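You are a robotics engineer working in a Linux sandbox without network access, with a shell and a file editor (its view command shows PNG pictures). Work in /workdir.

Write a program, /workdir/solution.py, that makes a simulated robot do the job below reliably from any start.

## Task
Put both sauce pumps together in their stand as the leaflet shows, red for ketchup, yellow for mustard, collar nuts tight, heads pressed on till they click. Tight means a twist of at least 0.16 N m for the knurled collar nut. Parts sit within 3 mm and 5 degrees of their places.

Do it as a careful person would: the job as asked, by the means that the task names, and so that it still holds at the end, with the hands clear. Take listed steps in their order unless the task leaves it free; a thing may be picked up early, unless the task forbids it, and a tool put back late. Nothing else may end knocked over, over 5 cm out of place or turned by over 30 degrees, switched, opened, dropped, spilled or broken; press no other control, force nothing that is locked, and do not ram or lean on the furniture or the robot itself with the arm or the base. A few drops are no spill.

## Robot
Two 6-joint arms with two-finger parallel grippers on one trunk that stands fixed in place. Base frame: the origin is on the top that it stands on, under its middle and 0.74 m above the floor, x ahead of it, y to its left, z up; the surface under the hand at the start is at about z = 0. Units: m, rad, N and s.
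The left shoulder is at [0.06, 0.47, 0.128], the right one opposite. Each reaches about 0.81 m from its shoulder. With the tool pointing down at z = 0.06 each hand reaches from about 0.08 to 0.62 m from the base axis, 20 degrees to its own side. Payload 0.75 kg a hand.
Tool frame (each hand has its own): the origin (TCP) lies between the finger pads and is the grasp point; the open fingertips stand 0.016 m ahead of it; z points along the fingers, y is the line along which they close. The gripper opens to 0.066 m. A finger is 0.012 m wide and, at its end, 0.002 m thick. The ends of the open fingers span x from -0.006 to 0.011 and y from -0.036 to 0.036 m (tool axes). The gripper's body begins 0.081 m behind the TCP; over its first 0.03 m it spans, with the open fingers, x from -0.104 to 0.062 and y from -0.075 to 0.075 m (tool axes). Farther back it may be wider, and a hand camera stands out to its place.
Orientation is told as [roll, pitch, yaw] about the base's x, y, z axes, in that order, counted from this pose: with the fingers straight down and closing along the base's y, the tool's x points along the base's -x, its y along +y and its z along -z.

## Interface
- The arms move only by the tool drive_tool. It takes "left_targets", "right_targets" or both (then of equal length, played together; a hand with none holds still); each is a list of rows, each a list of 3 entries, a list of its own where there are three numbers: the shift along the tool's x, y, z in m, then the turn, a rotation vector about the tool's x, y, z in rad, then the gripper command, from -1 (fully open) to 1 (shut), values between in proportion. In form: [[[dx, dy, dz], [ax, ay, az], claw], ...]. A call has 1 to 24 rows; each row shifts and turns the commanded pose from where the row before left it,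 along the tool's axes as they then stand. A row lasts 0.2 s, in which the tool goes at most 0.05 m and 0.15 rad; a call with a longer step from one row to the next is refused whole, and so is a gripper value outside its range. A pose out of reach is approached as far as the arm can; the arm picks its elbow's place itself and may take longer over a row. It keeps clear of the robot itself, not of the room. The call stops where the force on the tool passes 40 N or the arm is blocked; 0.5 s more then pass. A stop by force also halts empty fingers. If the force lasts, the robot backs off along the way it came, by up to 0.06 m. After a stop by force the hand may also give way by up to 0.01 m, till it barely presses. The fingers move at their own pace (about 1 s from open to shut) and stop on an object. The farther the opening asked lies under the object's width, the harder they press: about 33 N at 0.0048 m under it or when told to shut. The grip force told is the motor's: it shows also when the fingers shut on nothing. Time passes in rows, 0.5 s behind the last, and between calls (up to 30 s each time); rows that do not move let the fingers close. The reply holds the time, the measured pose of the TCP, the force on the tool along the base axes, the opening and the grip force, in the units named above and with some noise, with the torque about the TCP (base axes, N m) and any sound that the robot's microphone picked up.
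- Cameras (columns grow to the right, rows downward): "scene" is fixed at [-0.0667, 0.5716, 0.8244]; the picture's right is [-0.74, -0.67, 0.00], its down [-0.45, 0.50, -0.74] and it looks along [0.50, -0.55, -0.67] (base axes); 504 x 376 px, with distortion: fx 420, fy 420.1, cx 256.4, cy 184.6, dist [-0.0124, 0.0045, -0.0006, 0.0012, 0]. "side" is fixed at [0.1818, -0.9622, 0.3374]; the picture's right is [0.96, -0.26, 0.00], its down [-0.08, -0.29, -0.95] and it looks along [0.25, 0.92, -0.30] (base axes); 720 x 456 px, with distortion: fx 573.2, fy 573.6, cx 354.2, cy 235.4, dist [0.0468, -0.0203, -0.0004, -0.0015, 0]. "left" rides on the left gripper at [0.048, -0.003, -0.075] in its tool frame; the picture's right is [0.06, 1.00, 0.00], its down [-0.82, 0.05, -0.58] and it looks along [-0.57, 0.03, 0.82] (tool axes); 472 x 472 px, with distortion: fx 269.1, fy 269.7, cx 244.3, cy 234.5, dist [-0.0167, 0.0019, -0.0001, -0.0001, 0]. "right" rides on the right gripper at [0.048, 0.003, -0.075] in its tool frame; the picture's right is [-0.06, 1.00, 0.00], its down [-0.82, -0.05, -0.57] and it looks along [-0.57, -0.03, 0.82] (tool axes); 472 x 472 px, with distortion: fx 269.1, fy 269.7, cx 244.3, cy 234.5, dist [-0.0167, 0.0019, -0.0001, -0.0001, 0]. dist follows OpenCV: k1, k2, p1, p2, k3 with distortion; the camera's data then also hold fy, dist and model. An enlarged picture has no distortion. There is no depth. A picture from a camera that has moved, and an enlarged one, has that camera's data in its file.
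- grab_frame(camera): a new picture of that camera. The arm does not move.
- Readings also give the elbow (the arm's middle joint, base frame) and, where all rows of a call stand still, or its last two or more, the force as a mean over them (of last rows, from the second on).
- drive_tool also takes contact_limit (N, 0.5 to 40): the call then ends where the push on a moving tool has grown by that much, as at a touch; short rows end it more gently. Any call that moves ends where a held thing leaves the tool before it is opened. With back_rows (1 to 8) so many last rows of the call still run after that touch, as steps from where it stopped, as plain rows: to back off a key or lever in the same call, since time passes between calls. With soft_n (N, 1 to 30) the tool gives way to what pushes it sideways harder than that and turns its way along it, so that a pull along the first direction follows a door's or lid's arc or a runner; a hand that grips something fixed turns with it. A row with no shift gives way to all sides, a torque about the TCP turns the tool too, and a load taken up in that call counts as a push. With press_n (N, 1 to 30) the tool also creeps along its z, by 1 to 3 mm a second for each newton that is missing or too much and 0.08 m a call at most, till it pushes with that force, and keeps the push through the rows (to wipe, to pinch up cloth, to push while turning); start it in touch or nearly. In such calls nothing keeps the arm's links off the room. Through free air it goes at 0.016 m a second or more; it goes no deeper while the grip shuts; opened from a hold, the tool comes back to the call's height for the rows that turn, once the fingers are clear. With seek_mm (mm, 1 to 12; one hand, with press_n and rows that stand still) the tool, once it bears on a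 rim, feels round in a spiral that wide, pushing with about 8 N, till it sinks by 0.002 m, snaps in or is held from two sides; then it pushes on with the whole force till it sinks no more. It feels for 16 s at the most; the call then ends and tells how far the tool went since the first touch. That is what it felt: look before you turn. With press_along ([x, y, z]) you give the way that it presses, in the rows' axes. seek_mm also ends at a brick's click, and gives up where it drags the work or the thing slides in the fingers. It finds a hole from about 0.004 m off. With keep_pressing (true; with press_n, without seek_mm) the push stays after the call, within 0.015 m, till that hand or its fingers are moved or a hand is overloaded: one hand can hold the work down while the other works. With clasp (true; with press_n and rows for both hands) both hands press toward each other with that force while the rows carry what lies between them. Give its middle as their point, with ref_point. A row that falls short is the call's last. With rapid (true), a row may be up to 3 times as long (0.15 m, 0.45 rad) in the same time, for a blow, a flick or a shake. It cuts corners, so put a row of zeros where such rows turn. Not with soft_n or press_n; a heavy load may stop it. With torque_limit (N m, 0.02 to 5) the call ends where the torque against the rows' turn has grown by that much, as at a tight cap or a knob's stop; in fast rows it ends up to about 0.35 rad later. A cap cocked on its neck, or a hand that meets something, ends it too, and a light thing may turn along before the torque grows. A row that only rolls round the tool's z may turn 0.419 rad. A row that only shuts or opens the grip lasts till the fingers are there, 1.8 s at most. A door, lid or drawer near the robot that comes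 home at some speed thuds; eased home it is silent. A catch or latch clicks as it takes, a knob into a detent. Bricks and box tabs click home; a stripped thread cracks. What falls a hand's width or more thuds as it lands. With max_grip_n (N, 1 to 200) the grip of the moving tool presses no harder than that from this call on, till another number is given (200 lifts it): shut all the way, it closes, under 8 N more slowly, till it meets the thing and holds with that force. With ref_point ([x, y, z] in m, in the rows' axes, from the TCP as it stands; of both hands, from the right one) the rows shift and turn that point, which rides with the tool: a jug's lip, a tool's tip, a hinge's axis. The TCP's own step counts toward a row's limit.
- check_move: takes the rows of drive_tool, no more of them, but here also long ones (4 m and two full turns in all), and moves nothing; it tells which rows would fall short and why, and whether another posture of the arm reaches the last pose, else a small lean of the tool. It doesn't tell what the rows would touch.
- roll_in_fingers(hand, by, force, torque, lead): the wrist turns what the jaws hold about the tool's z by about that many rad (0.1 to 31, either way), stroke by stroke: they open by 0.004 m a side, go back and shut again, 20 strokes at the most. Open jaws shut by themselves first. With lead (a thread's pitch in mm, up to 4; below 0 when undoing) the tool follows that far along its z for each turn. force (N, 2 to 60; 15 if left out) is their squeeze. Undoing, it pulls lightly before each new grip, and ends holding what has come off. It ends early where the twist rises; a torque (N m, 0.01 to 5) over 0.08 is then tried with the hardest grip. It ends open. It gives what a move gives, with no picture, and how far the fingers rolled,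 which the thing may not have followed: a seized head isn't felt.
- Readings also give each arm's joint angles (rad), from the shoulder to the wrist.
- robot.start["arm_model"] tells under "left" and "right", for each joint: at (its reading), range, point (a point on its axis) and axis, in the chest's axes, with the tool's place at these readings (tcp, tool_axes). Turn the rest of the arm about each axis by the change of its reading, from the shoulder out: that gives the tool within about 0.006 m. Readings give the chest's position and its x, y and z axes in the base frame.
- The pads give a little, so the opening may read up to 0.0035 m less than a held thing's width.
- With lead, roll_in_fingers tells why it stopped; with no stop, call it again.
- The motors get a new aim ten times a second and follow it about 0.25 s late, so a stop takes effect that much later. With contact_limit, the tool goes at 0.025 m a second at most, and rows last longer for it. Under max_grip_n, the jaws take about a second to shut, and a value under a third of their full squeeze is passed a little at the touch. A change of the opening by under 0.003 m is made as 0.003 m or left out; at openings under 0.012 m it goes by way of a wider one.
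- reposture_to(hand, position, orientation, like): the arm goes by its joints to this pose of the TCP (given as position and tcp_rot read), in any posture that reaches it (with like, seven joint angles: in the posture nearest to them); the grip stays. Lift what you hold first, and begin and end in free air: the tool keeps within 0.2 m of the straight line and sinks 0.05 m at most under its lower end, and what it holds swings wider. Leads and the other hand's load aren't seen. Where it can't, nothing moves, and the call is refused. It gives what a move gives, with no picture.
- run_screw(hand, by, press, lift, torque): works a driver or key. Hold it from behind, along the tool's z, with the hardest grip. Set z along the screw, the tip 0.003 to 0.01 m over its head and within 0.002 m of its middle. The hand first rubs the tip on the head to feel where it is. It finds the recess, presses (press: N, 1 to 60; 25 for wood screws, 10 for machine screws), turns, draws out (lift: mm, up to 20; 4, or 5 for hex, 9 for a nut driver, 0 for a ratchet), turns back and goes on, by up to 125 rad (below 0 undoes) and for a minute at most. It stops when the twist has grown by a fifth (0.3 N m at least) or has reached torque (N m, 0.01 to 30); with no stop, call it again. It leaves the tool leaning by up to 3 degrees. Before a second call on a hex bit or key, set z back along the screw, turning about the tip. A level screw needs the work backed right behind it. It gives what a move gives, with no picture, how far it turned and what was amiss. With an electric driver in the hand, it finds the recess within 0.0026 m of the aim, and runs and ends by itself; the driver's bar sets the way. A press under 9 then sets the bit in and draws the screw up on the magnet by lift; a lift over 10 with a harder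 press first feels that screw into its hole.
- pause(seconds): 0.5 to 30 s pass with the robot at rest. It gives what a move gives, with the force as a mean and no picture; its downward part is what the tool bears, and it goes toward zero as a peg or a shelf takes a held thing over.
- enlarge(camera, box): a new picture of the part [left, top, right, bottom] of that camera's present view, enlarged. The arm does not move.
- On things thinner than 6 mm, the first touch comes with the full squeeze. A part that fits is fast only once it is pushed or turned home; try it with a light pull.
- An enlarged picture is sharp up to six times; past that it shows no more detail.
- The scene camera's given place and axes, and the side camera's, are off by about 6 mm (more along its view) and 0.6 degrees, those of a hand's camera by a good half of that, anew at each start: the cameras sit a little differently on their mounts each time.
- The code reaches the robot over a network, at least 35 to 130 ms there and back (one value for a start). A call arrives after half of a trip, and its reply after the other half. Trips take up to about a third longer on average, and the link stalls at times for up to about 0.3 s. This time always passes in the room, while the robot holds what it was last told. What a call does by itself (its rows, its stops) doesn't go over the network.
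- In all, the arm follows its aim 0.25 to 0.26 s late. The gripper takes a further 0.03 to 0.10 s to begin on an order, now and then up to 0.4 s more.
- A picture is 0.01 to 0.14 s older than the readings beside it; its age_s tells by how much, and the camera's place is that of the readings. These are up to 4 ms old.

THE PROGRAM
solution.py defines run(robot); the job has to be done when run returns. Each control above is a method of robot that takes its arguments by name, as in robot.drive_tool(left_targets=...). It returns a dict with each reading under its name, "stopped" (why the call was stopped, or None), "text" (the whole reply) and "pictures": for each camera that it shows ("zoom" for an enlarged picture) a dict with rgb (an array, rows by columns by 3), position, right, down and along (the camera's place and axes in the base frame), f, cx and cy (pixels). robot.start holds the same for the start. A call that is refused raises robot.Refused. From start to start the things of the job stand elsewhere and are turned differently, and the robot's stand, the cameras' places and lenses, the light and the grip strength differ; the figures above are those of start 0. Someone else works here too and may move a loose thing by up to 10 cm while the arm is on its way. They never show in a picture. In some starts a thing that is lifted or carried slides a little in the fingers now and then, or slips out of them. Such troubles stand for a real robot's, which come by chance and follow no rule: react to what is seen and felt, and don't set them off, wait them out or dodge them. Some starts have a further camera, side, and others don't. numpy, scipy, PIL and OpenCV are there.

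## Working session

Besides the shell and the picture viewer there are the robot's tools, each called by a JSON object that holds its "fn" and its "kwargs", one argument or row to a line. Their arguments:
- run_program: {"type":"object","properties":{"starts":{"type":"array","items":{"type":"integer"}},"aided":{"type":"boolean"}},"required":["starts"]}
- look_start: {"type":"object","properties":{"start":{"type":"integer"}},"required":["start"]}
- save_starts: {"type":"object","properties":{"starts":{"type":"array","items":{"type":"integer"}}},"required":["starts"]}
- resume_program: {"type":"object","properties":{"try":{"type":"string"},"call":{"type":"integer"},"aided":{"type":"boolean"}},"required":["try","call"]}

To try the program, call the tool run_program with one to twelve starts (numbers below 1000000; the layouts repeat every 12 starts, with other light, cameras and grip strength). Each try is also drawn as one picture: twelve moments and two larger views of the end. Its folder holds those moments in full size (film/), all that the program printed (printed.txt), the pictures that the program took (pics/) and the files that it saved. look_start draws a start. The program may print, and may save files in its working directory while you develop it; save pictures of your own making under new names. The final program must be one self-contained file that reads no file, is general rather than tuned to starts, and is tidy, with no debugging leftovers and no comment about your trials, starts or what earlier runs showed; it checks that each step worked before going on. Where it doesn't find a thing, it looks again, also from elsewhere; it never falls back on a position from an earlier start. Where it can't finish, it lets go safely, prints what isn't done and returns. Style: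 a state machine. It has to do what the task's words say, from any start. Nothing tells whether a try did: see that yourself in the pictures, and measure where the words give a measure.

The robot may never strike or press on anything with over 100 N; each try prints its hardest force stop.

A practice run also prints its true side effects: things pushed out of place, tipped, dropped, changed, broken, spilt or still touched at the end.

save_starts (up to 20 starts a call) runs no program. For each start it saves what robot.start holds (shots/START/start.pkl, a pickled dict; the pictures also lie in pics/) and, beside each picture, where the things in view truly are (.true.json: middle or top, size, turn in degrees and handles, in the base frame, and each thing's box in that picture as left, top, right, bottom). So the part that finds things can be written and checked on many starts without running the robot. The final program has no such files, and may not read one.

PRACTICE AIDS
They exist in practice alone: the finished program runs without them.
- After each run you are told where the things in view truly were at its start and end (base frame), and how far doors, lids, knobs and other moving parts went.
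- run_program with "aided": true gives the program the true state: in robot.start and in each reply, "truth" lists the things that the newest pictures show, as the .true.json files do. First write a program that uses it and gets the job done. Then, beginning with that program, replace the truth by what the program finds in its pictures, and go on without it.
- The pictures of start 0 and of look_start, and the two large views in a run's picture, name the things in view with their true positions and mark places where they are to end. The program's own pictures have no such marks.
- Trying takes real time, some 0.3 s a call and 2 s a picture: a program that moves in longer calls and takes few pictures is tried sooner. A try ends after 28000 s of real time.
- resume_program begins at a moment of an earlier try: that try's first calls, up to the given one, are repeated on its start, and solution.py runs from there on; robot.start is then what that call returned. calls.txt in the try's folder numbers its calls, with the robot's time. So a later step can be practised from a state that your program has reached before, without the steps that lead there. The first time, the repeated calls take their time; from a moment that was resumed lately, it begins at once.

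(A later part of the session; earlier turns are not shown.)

```bash
cd /workdir && sed -n 1,330p src/90_job.py
```

```text
# ---------------------------------------------------------------- the job

COLOURS = ("red", "yellow")
ORDER = ("jar", "lid", "barrel", "ball", "spring", "piston", "nut", "head")
FASTENING = {"nut": ["tighten"], "head": ["press on"]}
RACKED = {"barrel": (-66, 5), "spring": (-16, 5), "piston": (30, 5), "ball": (74, 22)}
PLUGGED = {"piston": 100, "head": 86.5}
TWIST, PITCH, NUT_TIGHT, HEAD_HOME = 0.25, 2.6 * MM, 19 * MM, 76 * MM


class Job:
    """The state machine.  Each state does one thing, checks it and returns the next state.

    survey -> choose -> reach -> grasp -> carry -> line_up <-> lower -> let_go -> verify | peer -> choose ...
              lower -> back_off -> line_up | wring,  lower -> push_on -> let_go
              choose -> tighten | press -> choose,  choose -> finish
    any Trouble -> recover -> (search ->) carry | choose,  or after too many -> give_up -> finish
    """

    TRIES, SNAGS = 9, 4

    def __init__(self, robot):
        self.robot, self.cell = robot, Cell(robot)
        self.parts = {(kind, colour): Thing(self.cell.atlas, kind, colour)
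                      for kind in ("rack", *ORDER) for colour in COLOURS}
        for (kind, (x, z)), colour in itertools.product(RACKED.items(), COLOURS):
            self.parts[kind, colour].rest_in(self.parts["rack", colour], flat(x * MM, 0, z * MM), loose(0.5 * MM, 1 * DEG))
        self.steps = [(deed, kind, colour) for kind in ORDER for colour in COLOURS
                      for deed in ["set in"] + FASTENING.get(kind, [])]
        self.arm, self.part, self.grip, self.way, self.lost = self.cell.arms[0], None, None, None, None
        self.troubles = self.halt = self.snags = 0
        self.clicked = set()

    def run(self, state):
        while state:
            try:
                state = state()
            except (Trouble, self.robot.Refused) as trouble:
                print("trouble:", trouble)
                self.troubles += 1
                self.lost = trouble.thing if isinstance(trouble, Lost) else self.lost
                state = self.recover if self.troubles <= self.TRIES else self.give_up

    # Finding the things.

    def survey(self):
        cell = self.cell
        wanted = [cell.stand, cell.leaflet] + [self.parts[kind, colour] for kind in ("rack", "lid", "head", "jar", "nut")
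                                               for colour in COLOURS]
        shots = cell.look_round()
        for radius, count in ((0, 0), (0.19, 6), (0.36, 9), (0.1, 3), (0.28, 7)):
            middle = cell.stand.pose[:3, 3] if cell.stand in cell.things else X * 0.3
            shots = shots[-30:] + cell.look_over(middle + circle(count) * radius, 0.41)
            missing = [thing for thing in wanted if thing not in cell.things and not cell.finder.find(thing, shots)]
            if not missing:
                break
        if set(missing) - {cell.leaflet}:
            print("not found:", ", ".join(map(str, missing)))
            return self.give_up
        for kind in ("jar", "lid", "nut"):
            twins = sorted((self.parts[kind, colour] for colour in COLOURS), key=lambda part: part.seen_from(cell.stand)[0][0, 3])
            for part, colour in zip(twins, COLOURS):
                self.parts[kind, colour], part.colour = part, colour
        cell.map_table()
        cell.eyes.register([thing for thing in wanted if thing is not cell.leaflet])
        for arm in cell.arms:
            cell.park(arm)
        return self.choose

    def see(self, *things, witnessed=False):
        """Corrects the map from close pictures of the things and what they rest in."""
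        eyes = self.cell.eyes
        cameras = [self.arm.camera] + (eyes.witnesses(self.arm, things) if witnessed else [])
        return eyes.look(cameras, dict.fromkeys(member for thing in things for member in thing.lineage()), things)

    def see_part(self, witnessed=False):
        """Makes sure that the part is where the map has it; other cameras help where the hand's own can't."""
        part = self.part
        found = self.see(part, witnessed=witnessed)[part]
        if not found and not witnessed:
            found = self.see(part, witnessed=True)[part]
        if found == 0:
            raise Lost(part)

    def glance(self, point):
        """Makes sure that the loose things near this point have not been moved."""
        cell = self.cell
        near = [thing for thing in cell.things if thing.parent is None and thing is not cell.leaflet and
                np.linalg.norm((apply(thing.pose, thing.shape.cloud) - point)[:, :2], axis=1).min() < 0.15]
        for thing, quality in cell.eyes.look([self.arm.camera], near).items():
            if quality == 0 and self.troubles < 3 and self.see(thing, witnessed=True)[thing] == 0:
                raise Lost(thing)

    def search(self):
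        """Looks for what is lost from several sides, first where it was, then farther off."""
        finder, lost, shots = self.cell.finder, self.lost, []
        centre = lost.pose[:3, 3] * (1, 1, 0)

        def shows(thing, radius):
            return (finder.recheck(thing, shots) or thing.firm or finder.find(thing, shots, (centre, 0.16 + radius)) or
                    thing is self.part and radius and finder.find_fallen(thing, shots, (centre, 0.16)))

        for radius, count in ((0, 1), (0.12, 4), (0.28, 6)):
            shots += self.cell.look_over(centre + circle(count) * radius, 0.33)
            if all(shows(thing, radius) for thing in dict.fromkeys([lost.lineage()[0], lost])):
                break
        else:
            self.troubles += 3
            if lost is self.part:
                raise Lost(lost)
        self.lost = None
        return self.carry if self.arm.held else self.choose

    # Taking a part.

    def choose(self):
        """Takes up the leaflet's next step."""
        if not self.cell.table:
            return self.survey
        if not self.steps:
            return self.finish
        deed, kind, colour = self.steps[0]
        self.part = self.parts[kind, colour]
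        if deed != "set in":
            return self.tighten if deed == "tighten" else self.press
        way = [Halt(self.mate(guide), self.bay() @ flat(z=mouth * MM), height * MM)
               for guide, mouth, heights in SEATS[kind].gates for height in heights]
        self.arm, self.grip, self.way = self.planner().plan(way, relay=kind != "ball" and not self.plugged())
        return self.reach

    def mate(self, kind):
        return self.parts.get((kind, self.part.colour), self.cell.stand)

    def bay(self):
        return flat(BAY_X[self.part.colour] * MM, BAY_Y * MM) if self.part.kind == "jar" else np.eye(4)

    def planner(self):
        return Planner(self.cell, self.part, self.troubles // 2)

    def done(self):
        deed, kind, _ = self.steps.pop(0)
        if deed == FASTENING.get(kind, ["set in"])[-1]:
            self.part.firm, self.troubles = True, 0
        return self.choose

    def over_part(self, height=0.0):
        return shifted(self.part.pose @ self.grip, access(self.part.kind, self.part.pose) * height)

    def come_over(self, opening, height):
        """Brings the open hand to this height over its grip; it looks first from above all loose things."""
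        arm, part, goal = self.arm, self.part, self.over_part(height)
        arm.open_to(opening)
        arm.heard = ""
        lookout = self.cell.first_free(arm, (shifted(goal, Z * z) for z in steps(0, max(CRUISE + FINGER_TIP - goal[2, 3], 0), 0.03)[::-1]))
        self.cell.travel(arm, goal if lookout is None else lookout)
        self.glance(part.pose[:3, 3])
        self.see_part()
        if Space(self.cell.cloud(part), opening).cost(arm, self.over_part(), height, access(part.kind, part.pose)) == math.inf:
            raise Trouble(f"no room to take {part} this way")
        if norm(between(arm.pose, self.over_part(height))[:3]) > 0.015:
            self.cell.travel(arm, self.over_part(height))
            self.see_part()

    def reach(self):
        """Brings the open fingers round the part."""
        arm, kind = self.arm, self.part.kind
        self.come_over(wide(kind), hover(kind))
        arm.move(self.over_part((HANDLING[kind].top - HANDLING[kind].tips + 3) * MM), 1.5 * MM, 2, PAD)
        self.see_part()
        for _ in range(3):
            arm.move(self.over_part(), 1.2 * MM, 4, PAD)
            self.see_part()
            if norm(apply(arm.pose, PAD) - apply(self.over_part(), PAD)) < 3 * MM:
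                return self.grasp
        raise Trouble(f"the fingers don't get round {self.part}")

    def grasp(self):
        arm, part = self.arm, self.part
        arm.shut(HANDLING[part.kind].squeeze)
        local = inv(arm.pose) @ part.pose
        self.shake(part)
        if not -4.5 * MM < arm.opening - HANDLING[part.kind].width * MM < 3 * MM or arm.empty():
            raise Trouble(f"the fingers have not got {part} right")
        centred = nudge(local, between(local, inv(self.grip)) * (0, 1, 0, 1, 0, 1))
        part.settle(arm, centred, spread(1 * MM, 0.5 * MM, 1 * MM, 2 * DEG, 2 * DEG, 2 * DEG))
        arm.held, self.snags = part, 0
        if self.plugged():
            return self.unstick()
        self.cell.rise(arm, 35 * MM)
        self.watch()
        return self.carry

    def feel(self):
        if self.arm.empty():
            raise Trouble(f"{self.part} has left the fingers")

    def watch(self, guide=None, give=0.5 * MM):
        """Sees how the part lies in the fingers, where it may have slid by about give, and where its guide is."""
        part, things = self.part, [guide, self.part] if guide else [self.part]
        self.feel()
        part.loosen(pinched(give, 1 * DEG + give / 0.03) + loose(0.1 * MM, 0.3 * DEG))
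        found = self.see(*things, witnessed=guide is not None)
        if not all(found[thing] for thing in things):
            part.loosen(pinched(6 * MM, 15 * DEG))
            found = self.see(*things, witnessed=True)
        if guide and found[guide] == 0:
            raise Lost(guide)
        if found[part] == 0:
            raise Trouble(f"{part} doesn't show in the fingers")

    # Setting it in.

    def over(self, halt, higher=0.0):
        return halt.at(higher) @ inv(self.part.local)

    def miss(self, halt):
        return between(halt.at(), self.part.pose)

    def carry(self):
        """Takes the part to its first halt; it looks from a little higher first."""
        arm, part, planner = self.arm, self.part, self.planner()
        if planner.bring(arm, part.local, self.way)[0] == math.inf:
            self.way = planner.put_down(arm)
        part.local = planner.bring(arm, part.local, self.way)[1]
        top, self.halt, self.snags = self.way[0], 0, 0
        aloft = self.cell.first_free(arm, (self.over(top, higher) for higher in (0.025, 0.015)))
        self.cell.travel(arm, self.over(top, 0.008) if aloft is None else aloft)
        self.feel()
        self.glance(top.at()[:3, 3])
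        self.watch(top.guide)
        arm.move(self.over(top), 1.5 * MM, 2, part.local[:3, 3])
        self.watch(top.guide)
        return self.line_up

    def line_up(self):
        """Holds the part upright at its halt, the most finely right over a mouth; after many misses a little beside."""
        arm, part, halt = self.arm, self.part, self.way[self.halt]
        fine, misses = 0 < halt.height < 5 * MM, self.snags + self.SNAGS * self.troubles
        beside = rot(Z * 2.4 * misses) @ X * MM * (fine and misses > 1 and misses % 4 > 0)
        for turn in range(7):
            miss = self.miss(halt) - np.r_[beside, 0, 0, 0]
            near = ((0.6 if fine else 1.4) + 0.15 * turn) * MM
            upright = part.kind == "ball" or norm(miss[3:5]) < (1 + 0.25 * turn) * DEG
            square = part.shape.turns > 4 or abs(miss[5]) < (0.7 + 0.15 * turn) * DEG
            if norm(miss[:2]) < near and abs(miss[2]) < 2 * near + 1 * MM and upright and square or halt.height < 0 and turn == 2:
                return self.let_go if halt is self.way[-1] else self.lower
            arm.move(shifted(self.over(halt), beside), (0.5 if fine else 1) * MM, 4, part.local[:3, 3])
            self.watch(halt.guide)
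        raise Trouble(f"{part} doesn't come over its place")

    def lower(self):
        """Takes the part down to its next halt, by short strides where it may catch, and at last till it bears."""
        arm, part, halt = self.arm, self.part, self.way[self.halt + 1]
        final, touches = halt is self.way[-1], halt.height <= 0
        drop = max(self.miss(halt)[2], 0)
        count = 1 + int(drop / (0.0035 if touches and drop < 0.025 else 0.01))
        bears = final and part.kind not in ("ball", "spring")
        arm.lower(self.over(halt), [drop / count] * count + [2 * MM] * 4 * bears, part.local[:3, 3])
        self.shake(halt.guide if touches else None)
        self.watch(halt.guide, (1.5 if touches else 0.5) * MM)
        if not touches or self.miss(halt)[2] < (SEATS[part.kind].short if final else 3.2) * MM:
            self.halt, self.snags = self.halt + 1, self.snags * (not touches)
            if final and touches:
                return self.push_on if part.kind == "head" and halt.guide else self.let_go
            return self.line_up
        return self.back_off

    def back_off(self):
        """Lifts the part off what it has caught on.  One that is well in and still sticks is left to sink by itself."""
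        arm, last = self.arm, self.way[self.halt]
        self.snags += 1
        if (last.height < 0 or self.plugged()) and self.snags % 3 == 0:
            return self.let_go
        if self.plugged():
            return self.unstick()
        if self.snags > self.SNAGS and last.height > 0:
            raise Trouble(f"{self.part} catches on its way in")
        if last.height < 0:
            arm.move(self.over(last, self.miss(last)[2] + 3 * MM), 0.6 * MM, 3, self.part.local[:3, 3])
            return self.lower
        arm.move(shifted(arm.pose, Z * max(2 * MM - self.miss(last)[2], 3 * MM)), 2 * MM, 1)
        self.shake(last.guide)
        self.watch(last.guide, 1 * MM)
        return self.line_up

    def plugged(self):
        """Whether the part is a piston in its bore or a head on its rod; lifting it could pull out what it sits in."""
        kind = self.part.kind
        off = between(self.mate(SEATS[kind].base).pose, self.part.pose)
        return kind in PLUGGED and norm(off[:2]) < 4 * MM and 0 < off[2] < PLUGGED[kind] * MM

    def unstick(self):
        self.halt = len(self.way) - 2
        return self.wring if self.part.kind == "piston" else self.push_on

    def wring(self):
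        """Turns a piston that sticks, by small steps and under a growing push, till it slides down."""
        arm, part, halt, planner = self.arm, self.part, self.way[-1], self.planner()
        turn = min((-4 * DEG, 4 * DEG), key=lambda turn: planner.cost(arm, halt.at() @ inv(part.local @ flat(yaw=6 * turn)), 0.03))
        trim, height, lead = np.zeros(3), self.miss(halt)[2], 4 * MM
        arm.shut(Arm.HARDEST)
        for _ in range(20):
            miss = self.miss(halt)
            if miss[2] < 6 * MM:
                break
            if height - miss[2] < 2.5 * MM:
                part.local, lead = part.local @ flat(yaw=turn), min(lead + 1.2 * MM, 14 * MM, miss[2])
            else:
                lead = 5 * MM
            trim, height = np.clip(trim - miss[:3] * (0.6, 0.6, 0), -4 * MM, 4 * MM), miss[2]
            arm.drive(arm.line_to(shifted(self.over(halt, height - lead), trim)), pace=0.008, learn=0.0)
        arm.relax()
        self.shake(halt.guide)
        self.watch(halt.guide, 2 * MM)
        return self.lower

    def push_on(self):
        """Holds the head straight on its rod and pushes it on, as hard as the fingers bear."""
        arm, halt = self.arm, self.way[-1]
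        arm.shut(Arm.HARDEST)
        arm.move(self.over(halt, self.miss(halt)[2]), 0.8 * MM, 3, self.part.local[:3, 3])
        self.bear_down(22)
        self.shake(halt.guide)
        self.watch(halt.guide, 3 * MM)
        self.halt = len(self.way) - 2
        return self.let_go if self.part in self.clicked or self.miss(halt)[2] < 1 * MM else self.back_off

    def bear_down(self, limit):
        """Pushes down harder and harder till the head clicks, the force is reached or the hand slides off."""
        arm, floor = self.arm, self.arm.pose[2, 3] - 13 * MM
```

```bash
cd /workdir && sed -n 331,500p src/90_job.py; cat src/80_planner.py
```

```text
        for _ in range(30):
            if arm.clicked() or arm.pose[2, 3] < floor or arm.push(3) > limit:
                break
        arm.relax()
        if arm.clicked():
            self.clicked.add(self.part)

    @staticmethod
    def shake(thing):
        for member in thing.lineage() if thing else []:
            member.shake()

    def seat(self, height, doubt):
        """Notes that the part now sits so high in its base."""
        part, seat = self.part, SEATS[self.part.kind]
        base = self.mate(seat.base)
        home = self.bay() @ flat(z=height)
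        if part.kind == "head":
            home = inv(base.pose) @ Halt(base, home, 0.0).at()
        turn = 5 * DEG if part.kind == "head" else 1.2 * DEG
        part.rest_in(base, home, spread(seat.play * MM, seat.play * MM, doubt, seat.sway * DEG, seat.sway * DEG, turn))

    def let_go(self):
        arm, part, halt = self.arm, self.part, self.way[-1]
        doubt = SEATS[part.kind].give * MM + np.clip(self.miss(halt)[2] / 2, 0, 4 * MM)
        arm.open_to((HANDLING[part.kind].width + 11) * MM)
        arm.held = None
        self.shake(halt.guide)
        if halt.guide:
            self.seat(HEAD_HOME if part in self.clicked else SEATS[part.kind].height * MM, doubt)
        else:
            part.stand_below(3 * MM, 2 * DEG)
        self.cell.rise(arm, hover(part.kind))
        return self.peer if halt.guide and part.kind in ("ball", "spring") else self.verify

    def verify(self):
        """Sees whether the part sits as it should."""
        part, seat = self.part, SEATS[self.part.kind]
        self.see_part(witnessed=True)
        if self.way[-1].guide is None:
            return self.choose
        off = between(part.home, part.local)
        if abs(off[2]) > (seat.short + 1) * MM or norm(off[:2]) > 4 * MM or norm(off[3:5]) > (3 + seat.sway) * DEG:
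            raise Trouble(f"{part} doesn't sit right")
        if part.kind == "head" and self.spout_off() > 3 * DEG:
            raise Trouble(f"{part} points aside")
        return self.done()

    def peer(self):
        """Looks into the barrel for the ball or the spring, if need be from higher up too."""
        barrel = self.mate("barrel")
        for self.arm in itertools.chain([self.arm], self.cell.tour([apply(barrel.pose, Z * 0.1)], 0.18)):
            self.see(barrel)
            if self.cell.eyes.green_bore(self.arm.camera, barrel) == (self.part.kind == "ball"):
                return self.done()
        raise Lost(self.part)

    def spout_off(self):
        return abs(heading(self.part.seen_from(self.cell.stand)[0][:3, 0]))

    # Fastening.

    def tighten(self):
        """Screws the nut down turn by turn till it takes the twist, and sees that it has sunk."""
        nut, pad = self.part, PAD * (0.25, 0, 1)
        self.arm, self.grip = self.planner().from_above(Z * 13 * MM, pad, [0])
        arm, tight = self.arm, False
        self.come_over(Arm.OPEN, 0.03)
        for _ in range(8):
            for within in (2 * MM, 0.8 * MM):
                arm.move(Halt(nut, np.eye(4), 0.0).at() @ self.grip, within, 4, pad)
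                self.see_part()
            rolled, tight = arm.roll(2 * math.pi, TWIST)
            self.shake(nut.parent)
            self.seat(max(nut.local[2, 3] - rolled * PITCH / (2 * math.pi), NUT_TIGHT), 2.5 * MM)
            self.see_part(witnessed=True)
            if tight:
                break
        sunk = nut.local[2, 3] < NUT_TIGHT + 4 * MM
        if tight and not sunk:
            arm.roll(-2 * math.pi, 2 * TWIST)
        if not (tight and sunk):
            raise Trouble(f"{nut} is not tight on its neck")
        self.seat(NUT_TIGHT, 0.5 * MM)
        self.cell.rise(arm, 0.08)
        return self.done()

    def press(self):
        """Unless the head has clicked, presses on it with the shut fingertips; then sees that it is home."""
        head = self.part
        if head not in self.clicked or head.local[2, 3] > HEAD_HOME + 2.5 * MM:
            self.arm, self.grip = self.planner().from_above(Z * 24 * MM, POINT, np.array([0, 10, 20]) * DEG)
            arm = self.arm
            self.come_over(0.04, 0.02)
            arm.shut(20)
            top = Halt(head, np.eye(4), 0.0).at() @ self.grip
            arm.move(shifted(top, Z * 4 * MM), 0.7 * MM, 4, POINT)
            arm.lower(top, [3 * MM] * 5, POINT, 2.5 * MM)
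            self.bear_down(33)
            self.cell.rise(arm, 0.03)
            arm.open_to(Arm.OPEN)
            self.shake(head.parent)
            self.seat(HEAD_HOME if head in self.clicked else head.local[2, 3], 2.5 * MM)
            self.see_part(witnessed=True)
        if head.local[2, 3] > HEAD_HOME + (3 if head in self.clicked else 1.2) * MM:
            self.steps.insert(0, ("set in", head.kind, head.colour))
            raise Trouble(f"{head} has not gone home")
        if self.spout_off() > 5 * DEG:
            print(f"not right: {head} points {self.spout_off() / DEG:.0f} degrees aside")
        return self.done()

    # Troubles, and the end.

    def recover(self):
        """Lifts the hand clear, with the part if it still has it, and starts the step again."""
        arm, part = self.arm, self.part
        arm.call(arm.still(4))
        if arm.held:
            halt = self.way[-1]
            if self.plugged() or arm.empty() and halt.guide and norm(self.miss(halt)[:2]) < 6 * MM:
                return self.let_go
            if arm.empty():
                arm.held, self.lost = None, part
                part.stand_below(5 * MM, 10 * DEG)
                self.cell.finder.forget(part)
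        if part and not arm.held:
            arm.open_to(max(arm.opening, wide(part.kind)))
        self.cell.rise(arm, 0.03)
        if self.lost and not arm.held:
            arm.open_to(Arm.OPEN)
        return self.search if self.lost else self.carry if arm.held else self.choose

    def give_up(self):
        """Sets down what the hand holds."""
        arm = self.arm
        if arm.held:
            with contextlib.suppress(Trouble, self.robot.Refused):
                self.cell.rise(arm, 0.01)
                planner = self.planner()
                way = planner.put_down(arm)
                arm.held.local = planner.bring(arm, arm.held.local, way)[1]
                self.cell.travel(arm, self.over(way[0], 0.02))
            with contextlib.suppress(Trouble, self.robot.Refused):
                arm.lower(arm.pose, [5 * MM] * 50)
        with contextlib.suppress(Trouble, self.robot.Refused):
            arm.open_to(min(arm.opening + 15 * MM, Arm.OPEN))
            arm.held = None
            self.cell.rise(arm, 0.06)
        return self.finish

    def finish(self):
        if self.cell.out:
            with contextlib.suppress(Trouble, self.robot.Refused):
                self.cell.park(self.cell.out)
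        left = [f"{deed} {colour} {kind}" for deed, kind, colour in self.steps]
        print("not done: " + ", ".join(left) if left else "both pumps are put together")


def run(robot):
    job = Job(robot)
    job.run(job.survey)
# ---------------------------------------------------------------- choosing grips and ways

class Handling(NamedTuple):
    """How one kind of part is held (mm, N, degrees)."""
    tips: float      # height of the fingertips on it
    top: float
    width: float
    squeeze: float
    steepest: int    # most lean of the fingers


class Seat(NamedTuple):
    """Where one kind of part goes (mm, degrees)."""
    base: str        # what it ends in
    height: float    # and how high in that
    short: float     # how much higher it may stay
    give: float      # how sure that height is
    play: float
    sway: float      # how far it may lean there
    gates: list      # on its way: what it is lined up with, the height on that at which the two meet, and its halts over that


HANDLING = {
    "jar": Handling(tips=52, top=80, width=3, squeeze=30, steepest=30),
    "lid": Handling(tips=13, top=27, width=36, squeeze=20, steepest=30),
    "barrel": Handling(tips=97, top=104, width=28, squeeze=25, steepest=60),
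    "ball": Handling(tips=-3, top=7, width=14, squeeze=10, steepest=60),
    "spring": Handling(tips=38, top=56, width=19.5, squeeze=10, steepest=60),
    "piston": Handling(tips=58, top=88, width=11.6, squeeze=20, steepest=60),
    "nut": Handling(tips=7, top=26, width=46, squeeze=20, steepest=50),
    "head": Handling(tips=6, top=24, width=31.5, squeeze=25, steepest=50),
}
SEATS = {
    "jar": Seat("stand", BAY_FLOOR, short=3, give=0.3, play=0.8, sway=0.3, gates=[("stand", 41, (12, 3, -6, -32.5))]),
    "lid": Seat("jar", 73, short=2.5, give=0.3, play=1.0, sway=0.4, gates=[("jar", 78.5, (12, 3, -5.5))]),
    "barrel": Seat("lid", -63, short=3, give=0.3, play=0.8, sway=0.5, gates=[("lid", 27, (12, 3, -6, -90))]),
    "ball": Seat("barrel", 10.5, short=4, give=0.3, play=0.1, sway=0, gates=[("barrel", 104, (18, 9))]),
    "spring": Seat("barrel", 4.5, short=12, give=0.3, play=0.1, sway=0, gates=[("barrel", 104, (12, 3, -7, -35))]),
    "piston": Seat("barrel", 60.5, short=4, give=1, play=0.3, sway=1.5, gates=[("barrel", 104, (12, 3, -6, -43.5))]),
    "nut": Seat("lid", 27, short=1.7, give=1, play=0.8, sway=1.5, gates=[("piston", 65, (33, 3, -16)), ("barrel", 93, (4, -3))]),
    "head": Seat("piston", 80.2, short=3.8, give=2.5, play=0.3, sway=2, gates=[("piston", 88, (12, 3, -5.5))]),
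}
PAD, TIP, POINT = np.array([(2, 0, 10), (2.5, 0, 13), (2.8, 0, 16)]) * MM
CRUISE = 0.13


class Halt(NamedTuple):
    """A point of a part's way down: upright, so high over a mouth on a guide, or on the table (None)."""
    guide: Thing
    mouth: np.ndarray
    height: float

    def at(self, higher=0.0):
        """The part's pose there."""
        rise = Z * (self.height + higher)
        if self.guide is None:
            return shifted(self.mouth, rise)
        square = self.guide if self.guide.kind == "jar" else self.guide.lineage()[0]
        return pose((self.guide.pose @ self.mouth)[:3, 3], square.pose[:3, :3]) @ pose(rise)


def wide(kind):
    """The opening with which the fingers go round a part."""
    return min(Arm.OPEN, (HANDLING[kind].width + 20) * MM)


def hover(kind):
    """How far above its grip the hand waits and looks."""
    return max(HANDLING[kind].top - HANDLING[kind].tips + 18, 35) * MM


def access(kind, frame):
    """From which side the fingers come to a part at frame: from above; to a fallen jar through its mouth, and from less far."""
    return 0.7 * frame[:3, 2] if kind == "jar" and lean(frame) > 10 * DEG else Z


def grips(kind):
    """Tool poses in the part's frame.  A jar is held by a wall; steeply leaning fingers fit in only near rim and corner."""
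    handling = HANDLING[kind]
    slants = [(tilt, Z * handling.tips) for tilt in range(0, handling.steepest + 1, 10)]
    if kind == "jar":
        holds = [(rot(Z * k * 90 * DEG) @ Y * 36, (k + flip) * 90 * DEG) for k in range(4) for flip in (0, 2)]
        slants += [(tilt, X * along + Z * 62) for tilt, along in ((40, 2), (50, 12), (60, 22), (-40, -12), (-50, -22))]
    else:
        holds = [(0 * Z, k * 15 * DEG) for k in range(24) if kind != "head" or 3 <= k % 12 <= 9]
    for (tilt, tips), (wall, azimuth) in itertools.product(slants, holds):
        axes = tool_axes(azimuth, tilt * DEG)
        pad = wall + rot(Z * azimuth) @ tips + Z * 6 * (math.cos(tilt * DEG) + abs(math.sin(tilt * DEG)))
        yield pose(-axes @ TIP if kind == "ball" else pad * MM - axes @ PAD, axes)


def alike(kind, in_tool):
    """The part's poses in the tool that can't be told from this one."""
    if kind == "ball":
        return [pose(in_tool[:3, 3], grip[:3, :3].T) for grip in grips(kind)]
    return [in_tool @ flat(yaw=2 * math.pi * k / SHAPES[kind].turns) for k in range(SHAPES[kind].turns)]


def gap(points, boxes):
    """The least distance from these points to these boxes, up to 5 cm; below zero inside."""
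    points = points[((points > boxes[:, 0].min(0) - 0.05) & (points < boxes[:, 1].max(0) + 0.05)).all(1)]
    return float((abs(points[:, None] - boxes.mean(1)) - (boxes[:, 1] - boxes[:, 0]) / 2).max(2).min(initial=0.05))


def post(centre, *tiers):
    """Points round an upright post, given as tiers of radius and top."""
    tops = [0] + [top for _, top in tiers]
    return np.concatenate([circle(int(radius / 0.003)) * radius + (*centre[:2], z)
                           for (radius, top), low in zip(tiers, tops) for z in steps(low, top, 0.02)])


class Space:
    """What a hand, and the part that it carries, must keep clear of."""

    def __init__(self, cloud, opening, part=None, in_tool=None):
        self.cloud, self.tall = cloud, cloud[cloud[:, 2] > 0.1]
        self.bodies = [(np.eye(4), hand_boxes(opening))]
        if part:
            self.bodies.append((in_tool, part.shape.bounds()))
        self.standards = [(0.0, 0.025), (0.0, 0.012)] if part else [(CRUISE, 0.03), (0.0, 0.025), (0.0, 0.012)]
        self.corners = np.concatenate([apply(frame, grid(*box.T)) for frame, boxes in self.bodies for box in boxes])

    def height(self, tool):
        return float(apply(tool, self.corners)[:, 2].min())

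    def gap(self, tool):
        return min([self.height(tool)] + [gap(apply(inv(tool @ frame), self.cloud), boxes) for frame, boxes in self.bodies])

    def forearm_gap(self, arm, joints):
        elbow, wrist = arm.chain.links(joints + arm.bend(joints))[1][[2, 4]]
        along = np.clip((self.tall - elbow) @ (wrist - elbow) / norm(wrist - elbow) ** 2, 0, 1)
        return float(np.linalg.norm(self.tall - elbow - along[:, None] * (wrist - elbow), axis=1).min()) - 0.045

    def cost(self, arm, tool, rise, side=Z):
        """How awkward it is to come straight to this tool pose from so far off on that side."""
        cost = 0.0
        for height in (rise, 0.0):
            joints = arm.joints_for(shifted(tool, side * height))
            if joints is None:
                return math.inf
            cost += (max(0, arm.chain.stretch(joints) - 0.92) / 0.04) ** 2 + 0.1 * joints[5] ** 2 + 0.3 * joints[3] ** 2
        least = min([self.forearm_gap(arm, joints)] + [self.gap(shifted(tool, side * z)) for z in steps(0, rise, 0.025)])
        return cost + (max(0, 0.012 - least) / 0.005) ** 2 if least > 0.5 * MM else math.inf

    def passable(self, arm, start, end, ends, cruise, margin):
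        """Whether the line between these joints keeps clear and high, the more so the farther from the way's ends."""
        count = 2 + int(abs((end - start) * (0.6, 0.6, 0.45, 0.3, 0.3, 0.15)).sum() / 0.02)
        for share in sorted(np.linspace(0, 1, count), key=lambda s: abs(s - 0.5)):
            joints = start + (end - start) * share
            tool = arm.tool_at(joints)
            aside = [(between(tool, at), least, height) for at, least, height in ends]
            clear = min([margin] + [least + 0.3 * norm(step * (1, 1, 1, 0.1, 0.1, 0.1)) for step, least, _ in aside])
            high = min([cruise] + [height + 1.5 * max(norm(step[:2]) - 0.03, 0) for step, _, height in aside])
            if self.height(tool) < high or self.gap(tool) < clear or self.forearm_gap(arm, joints) < min(clear, 0):
                return False
        return True

    def route(self, arm, goal):
        """Joint readings that lead to goal clear of everything; an empty hand keeps over all loose things if it can."""
        start, end = arm.joints, arm.joints_for(goal)
        if end is None:
            raise NoWay(f"the {arm.side} arm can't reach there")
        ends = [(at, self.gap(at) - 2 * MM, self.height(at) - 5 * MM) for at in (arm.pose, goal)]
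        random = np.random.default_rng(0)

        def stops(near):
            for _ in range(120):
                lift, back, side = random.uniform(0, 1, 3) * (0.25, 0.25, 0.2) * random.uniform(0.3, 1, 3)
                tool = arm.tool_at(near + ((start + end) / 2 - near) * random.uniform(0, 1) ** 2)
                inward = unit((arm.chain.shoulder - tool[:3, 3]) * (1, 1, 0))
                stop = arm.joints_for(shifted(tool, Z * lift + inward * back + np.cross(Z, inward) * side * random.uniform(-1, 1)))
                if stop is not None:
                    yield stop

        def length(way):
            return sum(norm(there - here) for here, there in zip([start, *way], way))

        def free(here, there):
            key = id(here), id(there), cruise, margin
            if key not in tested:
                tested[key] = self.passable(arm, here, there, ends, cruise, margin)
            return tested[key]

        early, late, tested = list(stops(start)), list(stops(end)), {}
        ways = [[end]] + [[stop, end] for stop in early + late] + [[a, b, end] for a in early[:40] for b in late[:40]]
        ways.sort(key=lambda way: length(way) + 0.3 * len(way))
        for cruise, margin in self.standards:
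            for way in ways:
                legs = list(zip([start, *way], way))
                if all(free(*leg) for leg in [legs[0], legs[-1], *legs[1:-1]]):
                    return way
        raise NoWay(f"no clear way for the {arm.side} arm")


class Planner:
    """Chooses arm and grip for a part and, where no arm can well take it all the way, a place in between."""

    DETOUR = 12.0

    def __init__(self, cell, part, whim=0):
        """With some whim the choice differs from try to try."""
        self.cell, self.part, self.kind, self.known = cell, part, part.kind, {}
        self.whim, self.random = whim, np.random.default_rng(whim)
        self.space = Space(cell.cloud(part), wide(part.kind))

    def cost(self, arm, tool, rise, side=Z):
        key = arm, rise, *np.round(tool[:3], 4).ravel()
            slant = math.acos(np.clip(-tool[2, 2], -1, 1)) / (30 * DEG if self.kind == "ball" else 15 * DEG)
            self.known[key] = 0.5 * slant ** 2 + self.space.cost(arm, tool, rise, side) + self.random.uniform(0, self.whim)

    def bring(self, arm, in_tool, way):
        """The cost of taking the part down this way, and the pose in the tool to reckon with for that."""
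        goal = way[-1].at()
        rise = round(way[0].at(0.01)[2, 3] - goal[2, 3], 3)
        return min(((self.cost(arm, goal @ inv(held), rise), held) for held in alike(self.kind, in_tool)), key=first)

    def takes(self, start):
        """Cost, arm and grip for each way to take the part; on a fallen one the fingers close level and stay over the table."""
        for tool in (start @ grip for grip in grips(self.kind)):
            tool = shifted(tool, Z * np.clip(1.5 * MM - self.space.height(tool), 0, 5 * MM))
            if abs(tool[2, 1]) < 0.8:
                for arm in self.cell.arms:
                    cost = self.cost(arm, tool, hover(self.kind), access(self.kind, start))
                    yield cost + (tool[2, 1] / 0.12) ** 2, arm, inv(start) @ tool

    def direct(self, start, way):
        """Cost, arm and grip for one move from start and down the way."""
        best = math.inf, None, None
        for cost, arm, grip in sorted(self.takes(start), key=first):
            if cost < best[0]:
                best = min(best, (cost + self.bring(arm, inv(grip), way)[0], arm, grip), key=first)
        return best

    def spots(self, arms):
        """Ways down to free places on the table, those first that these arms reach best."""
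        def ease(spot):
            tools = [(arm, pose(spot + Z * 0.08, tool_axes(heading(spot - arm.chain.shoulder)))) for arm in arms]
            return sum(min(self.cost(arm, tool, 0.05), 10) for arm, tool in tools) - 20 * room(spot)

        def room(spot):
            return min(np.linalg.norm((self.space.cloud - spot)[:, :2], axis=1).min() - radius, 0.07)

        radius = np.linalg.norm(self.part.shape.cloud[:, :2], axis=1).max()
        free = sorted((spot for spot in self.cell.table if room(spot) > 0.025), key=ease)
        yaw = heading(self.cell.stand.pose[:3, 0])
        return [[Halt(None, flat(*spot, yaw), height) for height in (0.01, 0.0)] for spot in free]

    def plan(self, way, relay):
        """Arm, grip and way down for the part's next move; with relay, it may be set down in between."""
        cost, arm, grip = self.direct(self.part.pose, way)
        options = [(cost, arm, grip, way)]
        if cost > self.DETOUR and relay:
            for spot in self.spots(self.cell.arms)[:4]:
                cost, arm, grip = self.direct(self.part.pose, spot)
                options.append((self.DETOUR + cost + self.direct(spot[-1].at(), way)[0], arm, grip, spot))
        cost, *move = min(options, key=first)
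        if cost == math.inf:
            raise Trouble(f"no arm can move {self.part}")
        return move

    def put_down(self, arm):
        """A way down to the table for the part as this arm holds it."""
        for spot in self.spots(self.cell.arms):
            if self.bring(arm, self.part.local, spot)[0] < 3 * self.DETOUR:
                return spot
        raise Trouble(f"no place to put {self.part} down")

    def from_above(self, axis, point, tilts):
        """Arm and tool pose (in the part's frame) that have this point of the tool on the part's axis."""
        poses = [pose(axis - axes @ point, axes) for tilt in tilts for axes in (tool_axes(k * 15 * DEG, tilt) for k in range(24))]
        cost, arm, grip = min(((self.cost(arm, self.part.pose @ grip, 0.03), arm, grip)
                               for arm in self.cell.arms for grip in poses), key=first)
        if cost == math.inf:
            raise Trouble(f"no arm reaches {self.part} from above")
        return arm, grip
```

```bash
cd /workdir && cat dev/dbg.py dev/x3.py dev/lg.sh dev/seg.sh dev/stat.py dev/ed.py
```

```text
# ---- development hooks
import pickle, time, os, sys, traceback, builtins
np.set_printoptions(precision=1, suppress=True, linewidth=200)
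U6 = np.r_[[1000] * 3, [1 / DEG] * 3]
LOG = open('log.txt', 'w', buffering=1)
def say(*a): builtins.print(*a, file=LOG)
def print(*a):
    say('PRINT', *a); builtins.print(str(' '.join(map(str, a)))[:110]) if D.prints < 7 or not str(a[0]).startswith('trouble') else 0; D.prints += 1
class D: n = 0; ov = None; view = None; moves = []; calls = 0; robot = None; truth = []; known = {}; save = True; t = 0; prints = 0; quiet = False; stop = None; blind = False
def flush(keep=0):
    while len(D.ovs) > keep:
        view = next(iter(D.ovs)); ov = D.ovs.pop(view)
        if D.save: os.makedirs('ov', exist_ok=True); cv2.imwrite('ov/%04d.jpg' % view.n, ov[..., ::-1], [1, 80])
D.ovs = {}; D.fits = []
_vinit = View.__init__
def _vinit2(self, *a): _vinit(self, *a); self.n = D.calls
View.__init__ = _vinit2
_init = Fit.__init__
def _fit(self, view, frame, cov, points, tangents):
    _init(self, view, frame, cov, points, tangents)
    D.last = 'n%d q%.2f b%.0f s%.1f %s' % (len(points), self.quality, self.blur, self.surprise, self.step * U6)
    if D.quiet: return
    if view not in D.ovs:
        flush(3); D.ovs[view] = cv2.resize(view.rgb, None, fx=1.3, fy=1.3, interpolation=cv2.INTER_CUBIC)
    for f, c, r in ((frame, (255, 0, 255), 4), (nudge(frame, self.step), (0, 255, 255) if self.quality > Eyes.SURE else (0, 0, 255), 7)):
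        for u in view.project(apply(f, points)): cv2.circle(D.ovs[view], tuple(int(v) for v in np.round(np.clip(((u + .5) * 1.3 - .5) * 8, -1e5, 1e5))), r, c, -1, cv2.LINE_AA, 3)
Fit.__init__ = _fit
_efit = Eyes.fit
def _efit2(self, view, thing):
    r = _efit(self, view, thing)
    if not D.quiet and r[0]: D.fits.append((view.n, thing.kind, nudge(r[0].frame, r[0].step), r[0].quality, r[0].points, view.camera.name, thing.parent is not None and not isinstance(thing.parent, Thing)))
    if not D.quiet and r[0]: say('   fit c%d %s x%.1f %-9s' % (view.n, view.camera.name[:2], view.focal / view.camera.lens.focal, (thing.colour or '-')[0] + thing.kind), D.last)
    return r
Eyes.fit = _efit2
_look = Eyes.look
def _look2(self, cameras, things, frame=()):
    r = _look(self, cameras, things, frame)
    if not D.quiet: say('   LOOK c%d' % D.calls, '+'.join(c.name[:2] for c in cameras), ' '.join('%s:%s' % (t.kind, '-' if q is None else '%.2f' % q) for t, q in r.items()))
    return r
Eyes.look = _look2
def _quiet(name):
    f = getattr(Finder, name)
    def g(self, thing, shots, *a):
        D.quiet = True; t = time.process_time()
        try: r = f(self, thing, shots, *a)
        finally: D.quiet = False
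        say('  ', name, thing, len(shots), r, thing.pose[:3, 3] * 1e3, 'yaw %.0f lean %.0f cpu %.1f' % (heading(thing.pose[:3, 0]) / DEG, lean(thing.pose) / DEG, time.process_time() - t)); return r
    setattr(Finder, name, g)
_quiet('find'); _quiet('recheck'); _quiet('find_fallen')
def extra(r): return [l for l in r['text'].split('\n') if not l.startswith(('left', 'right', 'chest', 't:', 'stops so far'))]
import re
START = int((re.findall(r'start(\d+)', os.getcwd()) or [-1])[-1]); say('cwd', os.getcwd(), START)
class Spy:
    def __init__(s, r): D.robot = s; s.r = r; s.start = dict(r.start, pictures={k: v for k, v in r.start['pictures'].items() if k != 'side' or not D.blind}); s.Refused = r.Refused; s.note(r.start)
    def note(s, r):
        D.t = r.get('t', D.t)
        if r.get('truth'):
            t = r['truth']; D.truth = t['things'] if isinstance(t, dict) and 'things' in t else t
    def __getattr__(s, k):
        f = getattr(s.r, k)
        def g(**a):
            D.calls += 1; r = f(**a); s.note(r)
            if k not in ('enlarge', 'grab_frame'):
                D.moves.append((D.calls, k, {x: y for x, y in a.items() if 'targets' not in x}, {x: y for x, y in r.items() if x not in ('pictures', 'truth', 'text')}))
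                if extra(r): say('  NOTE c%d' % D.calls, extra(r))
            return r
        return g
_drive = Arm.drive
def _drive2(self, path, *a, **k):
    b = self.pose; _drive(self, path, *a, **k)
    say('    c%d %s drive%d %s miss %s F %s w %.1f' % (D.calls, self.side[0], len(path), between(b, self.tool_at(path[-1]))[:3] * 1e3, between(self.tool_at(path[-1]), self.pose)[:3] * 1e3, np.array(self.reply[self.side + '_force']), self.opening * 1e3))
Arm.drive = _drive2
_push = Arm.push
def _push2(self, f):
    r = _push(self, f); say('    c%d push F %.1f at %s' % (D.calls, r, self.pose[:3, 3] * 1e3)); return r
Arm.push = _push2
_gb = Eyes.green_bore
def _gb2(self, camera, barrel):
    pc = np.percentile
    def spy(a, q):
        r = pc(a, q)
        if q == 90: say('   GREEN c%d %.2f off-axis %.0f' % (D.calls, r, math.acos(unit(camera.pose[:3, 3] - apply(barrel.pose, Z * .1))[2]) / DEG))
        return r
    np.percentile = spy
    try: return _gb(self, camera, barrel)
    finally: np.percentile = pc
Eyes.green_bore = _gb2
def tell(part):
    for t in D.truth:
        if t['name'].split()[-1] == part.kind and norm(np.array(t['centre'][:2]) - part.pose[:2, 3]) < .045: say('  TRUTH', t['name'], np.array(t['centre']) * 1e3, 'yaw', t.get('yaw'), 'tilt', t.get('tilt'), '| mine', part.pose[:3, 3] * 1e3, 'yaw %.1f lean %.1f' % (heading(part.pose[:3, 0]) / DEG, lean(part.pose) / DEG), 'stand', [x['yaw'] for x in D.truth if 'stand' in x['name']])
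def _state(name):
    f = getattr(Job, name)
    def g(self):
        p = self.part; a = self.arm; info = ''
        if name == 'choose':
            checkpoint(self)
            if D.stop and self.steps and self.steps[0][1] == D.stop: return self.finish
        if name in ('recover', 'search'): checkpoint(self)
        if name == 'reach': info = '%s tilt %.0f az %.0f -> %s' % (a.side, math.acos(np.clip(-self.over_part()[2, 2], -1, 1)) / DEG, heading(-self.over_part()[:3, 0]) / DEG, self.way[0].guide or self.way[0].mouth[:2, 3] * 1e3)
        if name in ('carry', 'line_up', 'back_off', 'let_go'): info = 'h%.0f inhand %s lean %.1f miss %s tilt %.0f' % (self.way[min(self.halt, len(self.way) - 1)].height * 1e3, (part_shift(self)) * U6, lean(p.pose) / DEG, self.miss(self.way[min(self.halt, len(self.way) - 1)])[:3] * 1e3, math.acos(np.clip(-a.pose[2, 2], -1, 1)) / DEG)
        say('STATE %s c%d t%.0f real%.0f cpu%.0f' % (name, D.calls, D.t, time.time() - T0, time.process_time()), '' if name == 'choose' else p, info)
        try: return f(self)
        finally:
            if name in ('verify', 'tighten', 'press'): say('  RESULT', p, p.local[:3, 3] * 1e3, 'lean %.1f' % (lean(p.local) / DEG)); tell(p)
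    g.__name__ = name; setattr(Job, name, g)
def part_shift(job):
    return min((between(h, job.part.local) for h in alike(job.part.kind, inv(job.grip))), key=lambda s: norm(s[3:]) + 20 * norm(s[:3]))
for _n in 'survey search choose reach grasp carry line_up lower back_off wring push_on let_go verify peer tighten press recover give_up finish'.split(): _state(_n)
class _P(pickle.Pickler):
    def persistent_id(s, o):
        if o is D.robot: return 'robot'
        if isinstance(o, type) and globals().get(o.__name__) is o: return 'class:' + o.__name__
        for k, v in SHAPES.items():
            if o is v: return 'shape:' + k
class _U(pickle.Unpickler):
    def persistent_load(s, p): return D.robot if p == 'robot' else SHAPES[p[6:]] if p.startswith('shape:') else globals()[p[6:]]
def checkpoint(job):
    for a in job.cell.arms: a.reply = {k: v for k, v in a.reply.items() if k not in ('pictures', 'truth')}
    os.makedirs('ck', exist_ok=True)
    with open('ck/%04d.pkl' % D.calls, 'wb') as f: _P(f).dump(job)
def restore(run, call):
    D.calls = call
    return _U(open('/workdir/runs/%s/ck/%04d.pkl' % (run, call), 'rb')).load()
T0 = time.time()
RESUME = None
def run(robot):
    robot = Spy(robot)
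    try:
        if RESUME: job = restore(*RESUME[:2]); job.run(getattr(job, RESUME[2]))
        else: job = Job(robot); job.run(job.survey)
    except Exception: say(traceback.format_exc()); builtins.print(traceback.format_exc()[-400:])
    finally: flush(); pickle.dump(D.moves, open('moves.pkl', 'wb')); pickle.dump(D.fits, open('fits.pkl', 'wb')); say('END c%d t%.0f real%.0f' % (D.calls, D.t, time.time() - T0))
RESUME = {24: ('027_start24', 171, 'choose'), 26: ('027_start26', 84, 'search'), 25: ('027_start25', 100, 'search')}[START]
_done = Job.done
Job.done = lambda s: (_done(s), s.finish)[1]
#!/bin/bash
# lg.sh run from to [pattern-to-drop]: log lines between calls
python3 - "$@" <<'PY'
import sys,re
run,a,b=sys.argv[1],int(sys.argv[2]),int(sys.argv[3]); drop=sys.argv[4] if len(sys.argv)>4 else None
c=0
for l in open(f'/workdir/runs/{run}/log.txt'):
    m=re.search(r'\bc(\d+)\b',l)
    if m: c=int(m.group(1))
    if a<=c<=b and not (drop and re.search(drop,l)):
        l=re.sub(r' +',' ',l.rstrip()).replace('[ ','[').replace(' ]',']').replace('. ',' ').replace('.]',']').replace("the ","").replace(" pump's","")
        print(re.sub(r' t\d+ real\d+ cpu\d+','',l)[:200])
PY
#!/bin/bash
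# seg.sh run start-regex end-regex drop-regex
awk "/$2/{f=1} f&&/$3/{exit} f" /workdir/runs/$1/log.txt | grep -Ev "$4" | sed "s/  */ /g; s/the //g; s/ pump's//g; s/ t[0-9]* real[0-9]* cpu[0-9]*//; s/STATE //; s/\[ /[/g; s/\. / /g; s/\.\]/]/g; s/ \]/]/g" | cut -c1-125
import re,sys,collections,numpy as np
runs=sys.argv[1:]
S=collections.defaultdict(list)
for run in runs:
    cur=None;last=None
    for l in open(f'/workdir/runs/{run}/log.txt'):
        m=re.match(r"STATE (\w+) c(\d+) t(\d+) real(\d+) cpu(\d+) +(?:the (\w+) pump's (\w+))?",l)
        if not m: continue
        st,c,real=m[1],int(m[2]),int(m[4])
        if st in('reach','tighten','press'):
            key=(m[6],m[7]+('' if st=='reach' else '*'))
            if key!=last: cur=dict(c0=c,r0=real,snag=0,rec=0,col=m[6][0]); S[key[1]].append(cur); last=key
        if cur:
            cur['calls']=c-cur['c0']; cur['real']=real-cur['r0']; cur['snag']+=st=='back_off'; cur['rec']+=st=='recover'
for k,v in S.items(): print('%-7s'%k,'calls %3.0f real %3.0f'%(np.median([x['calls'] for x in v]),np.median([x['real'] for x in v])),' '.join('%s%d%s'%(x['col'],x['snag'],'!'*min(x['rec'],3)) for x in v))
def sub(f, a, b, n=1):
    f = '/workdir/' + f; s = open(f).read(); assert s.count(a) >= 1, (f, a); open(f, 'w').write(s.replace(a, b) if n == 0 else s.replace(a, b, n))
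def cut(f, a, b, new):
    f = '/workdir/' + f; s = open(f).read(); i = s.index(a); j = s.index(b, i); open(f, 'w').write(s[:i] + new + s[j:])
G, K, S, A, V, R, E, F, P, C, J, Dg = ['src/%s.py' % n for n in '10_geometry 20_kinematics 30_shapes 40_atlas 50_vision 60_arm 70_eyes 75_finder 80_planner 85_cell 90_job'.split()] + ['dev/dbg.py']
```

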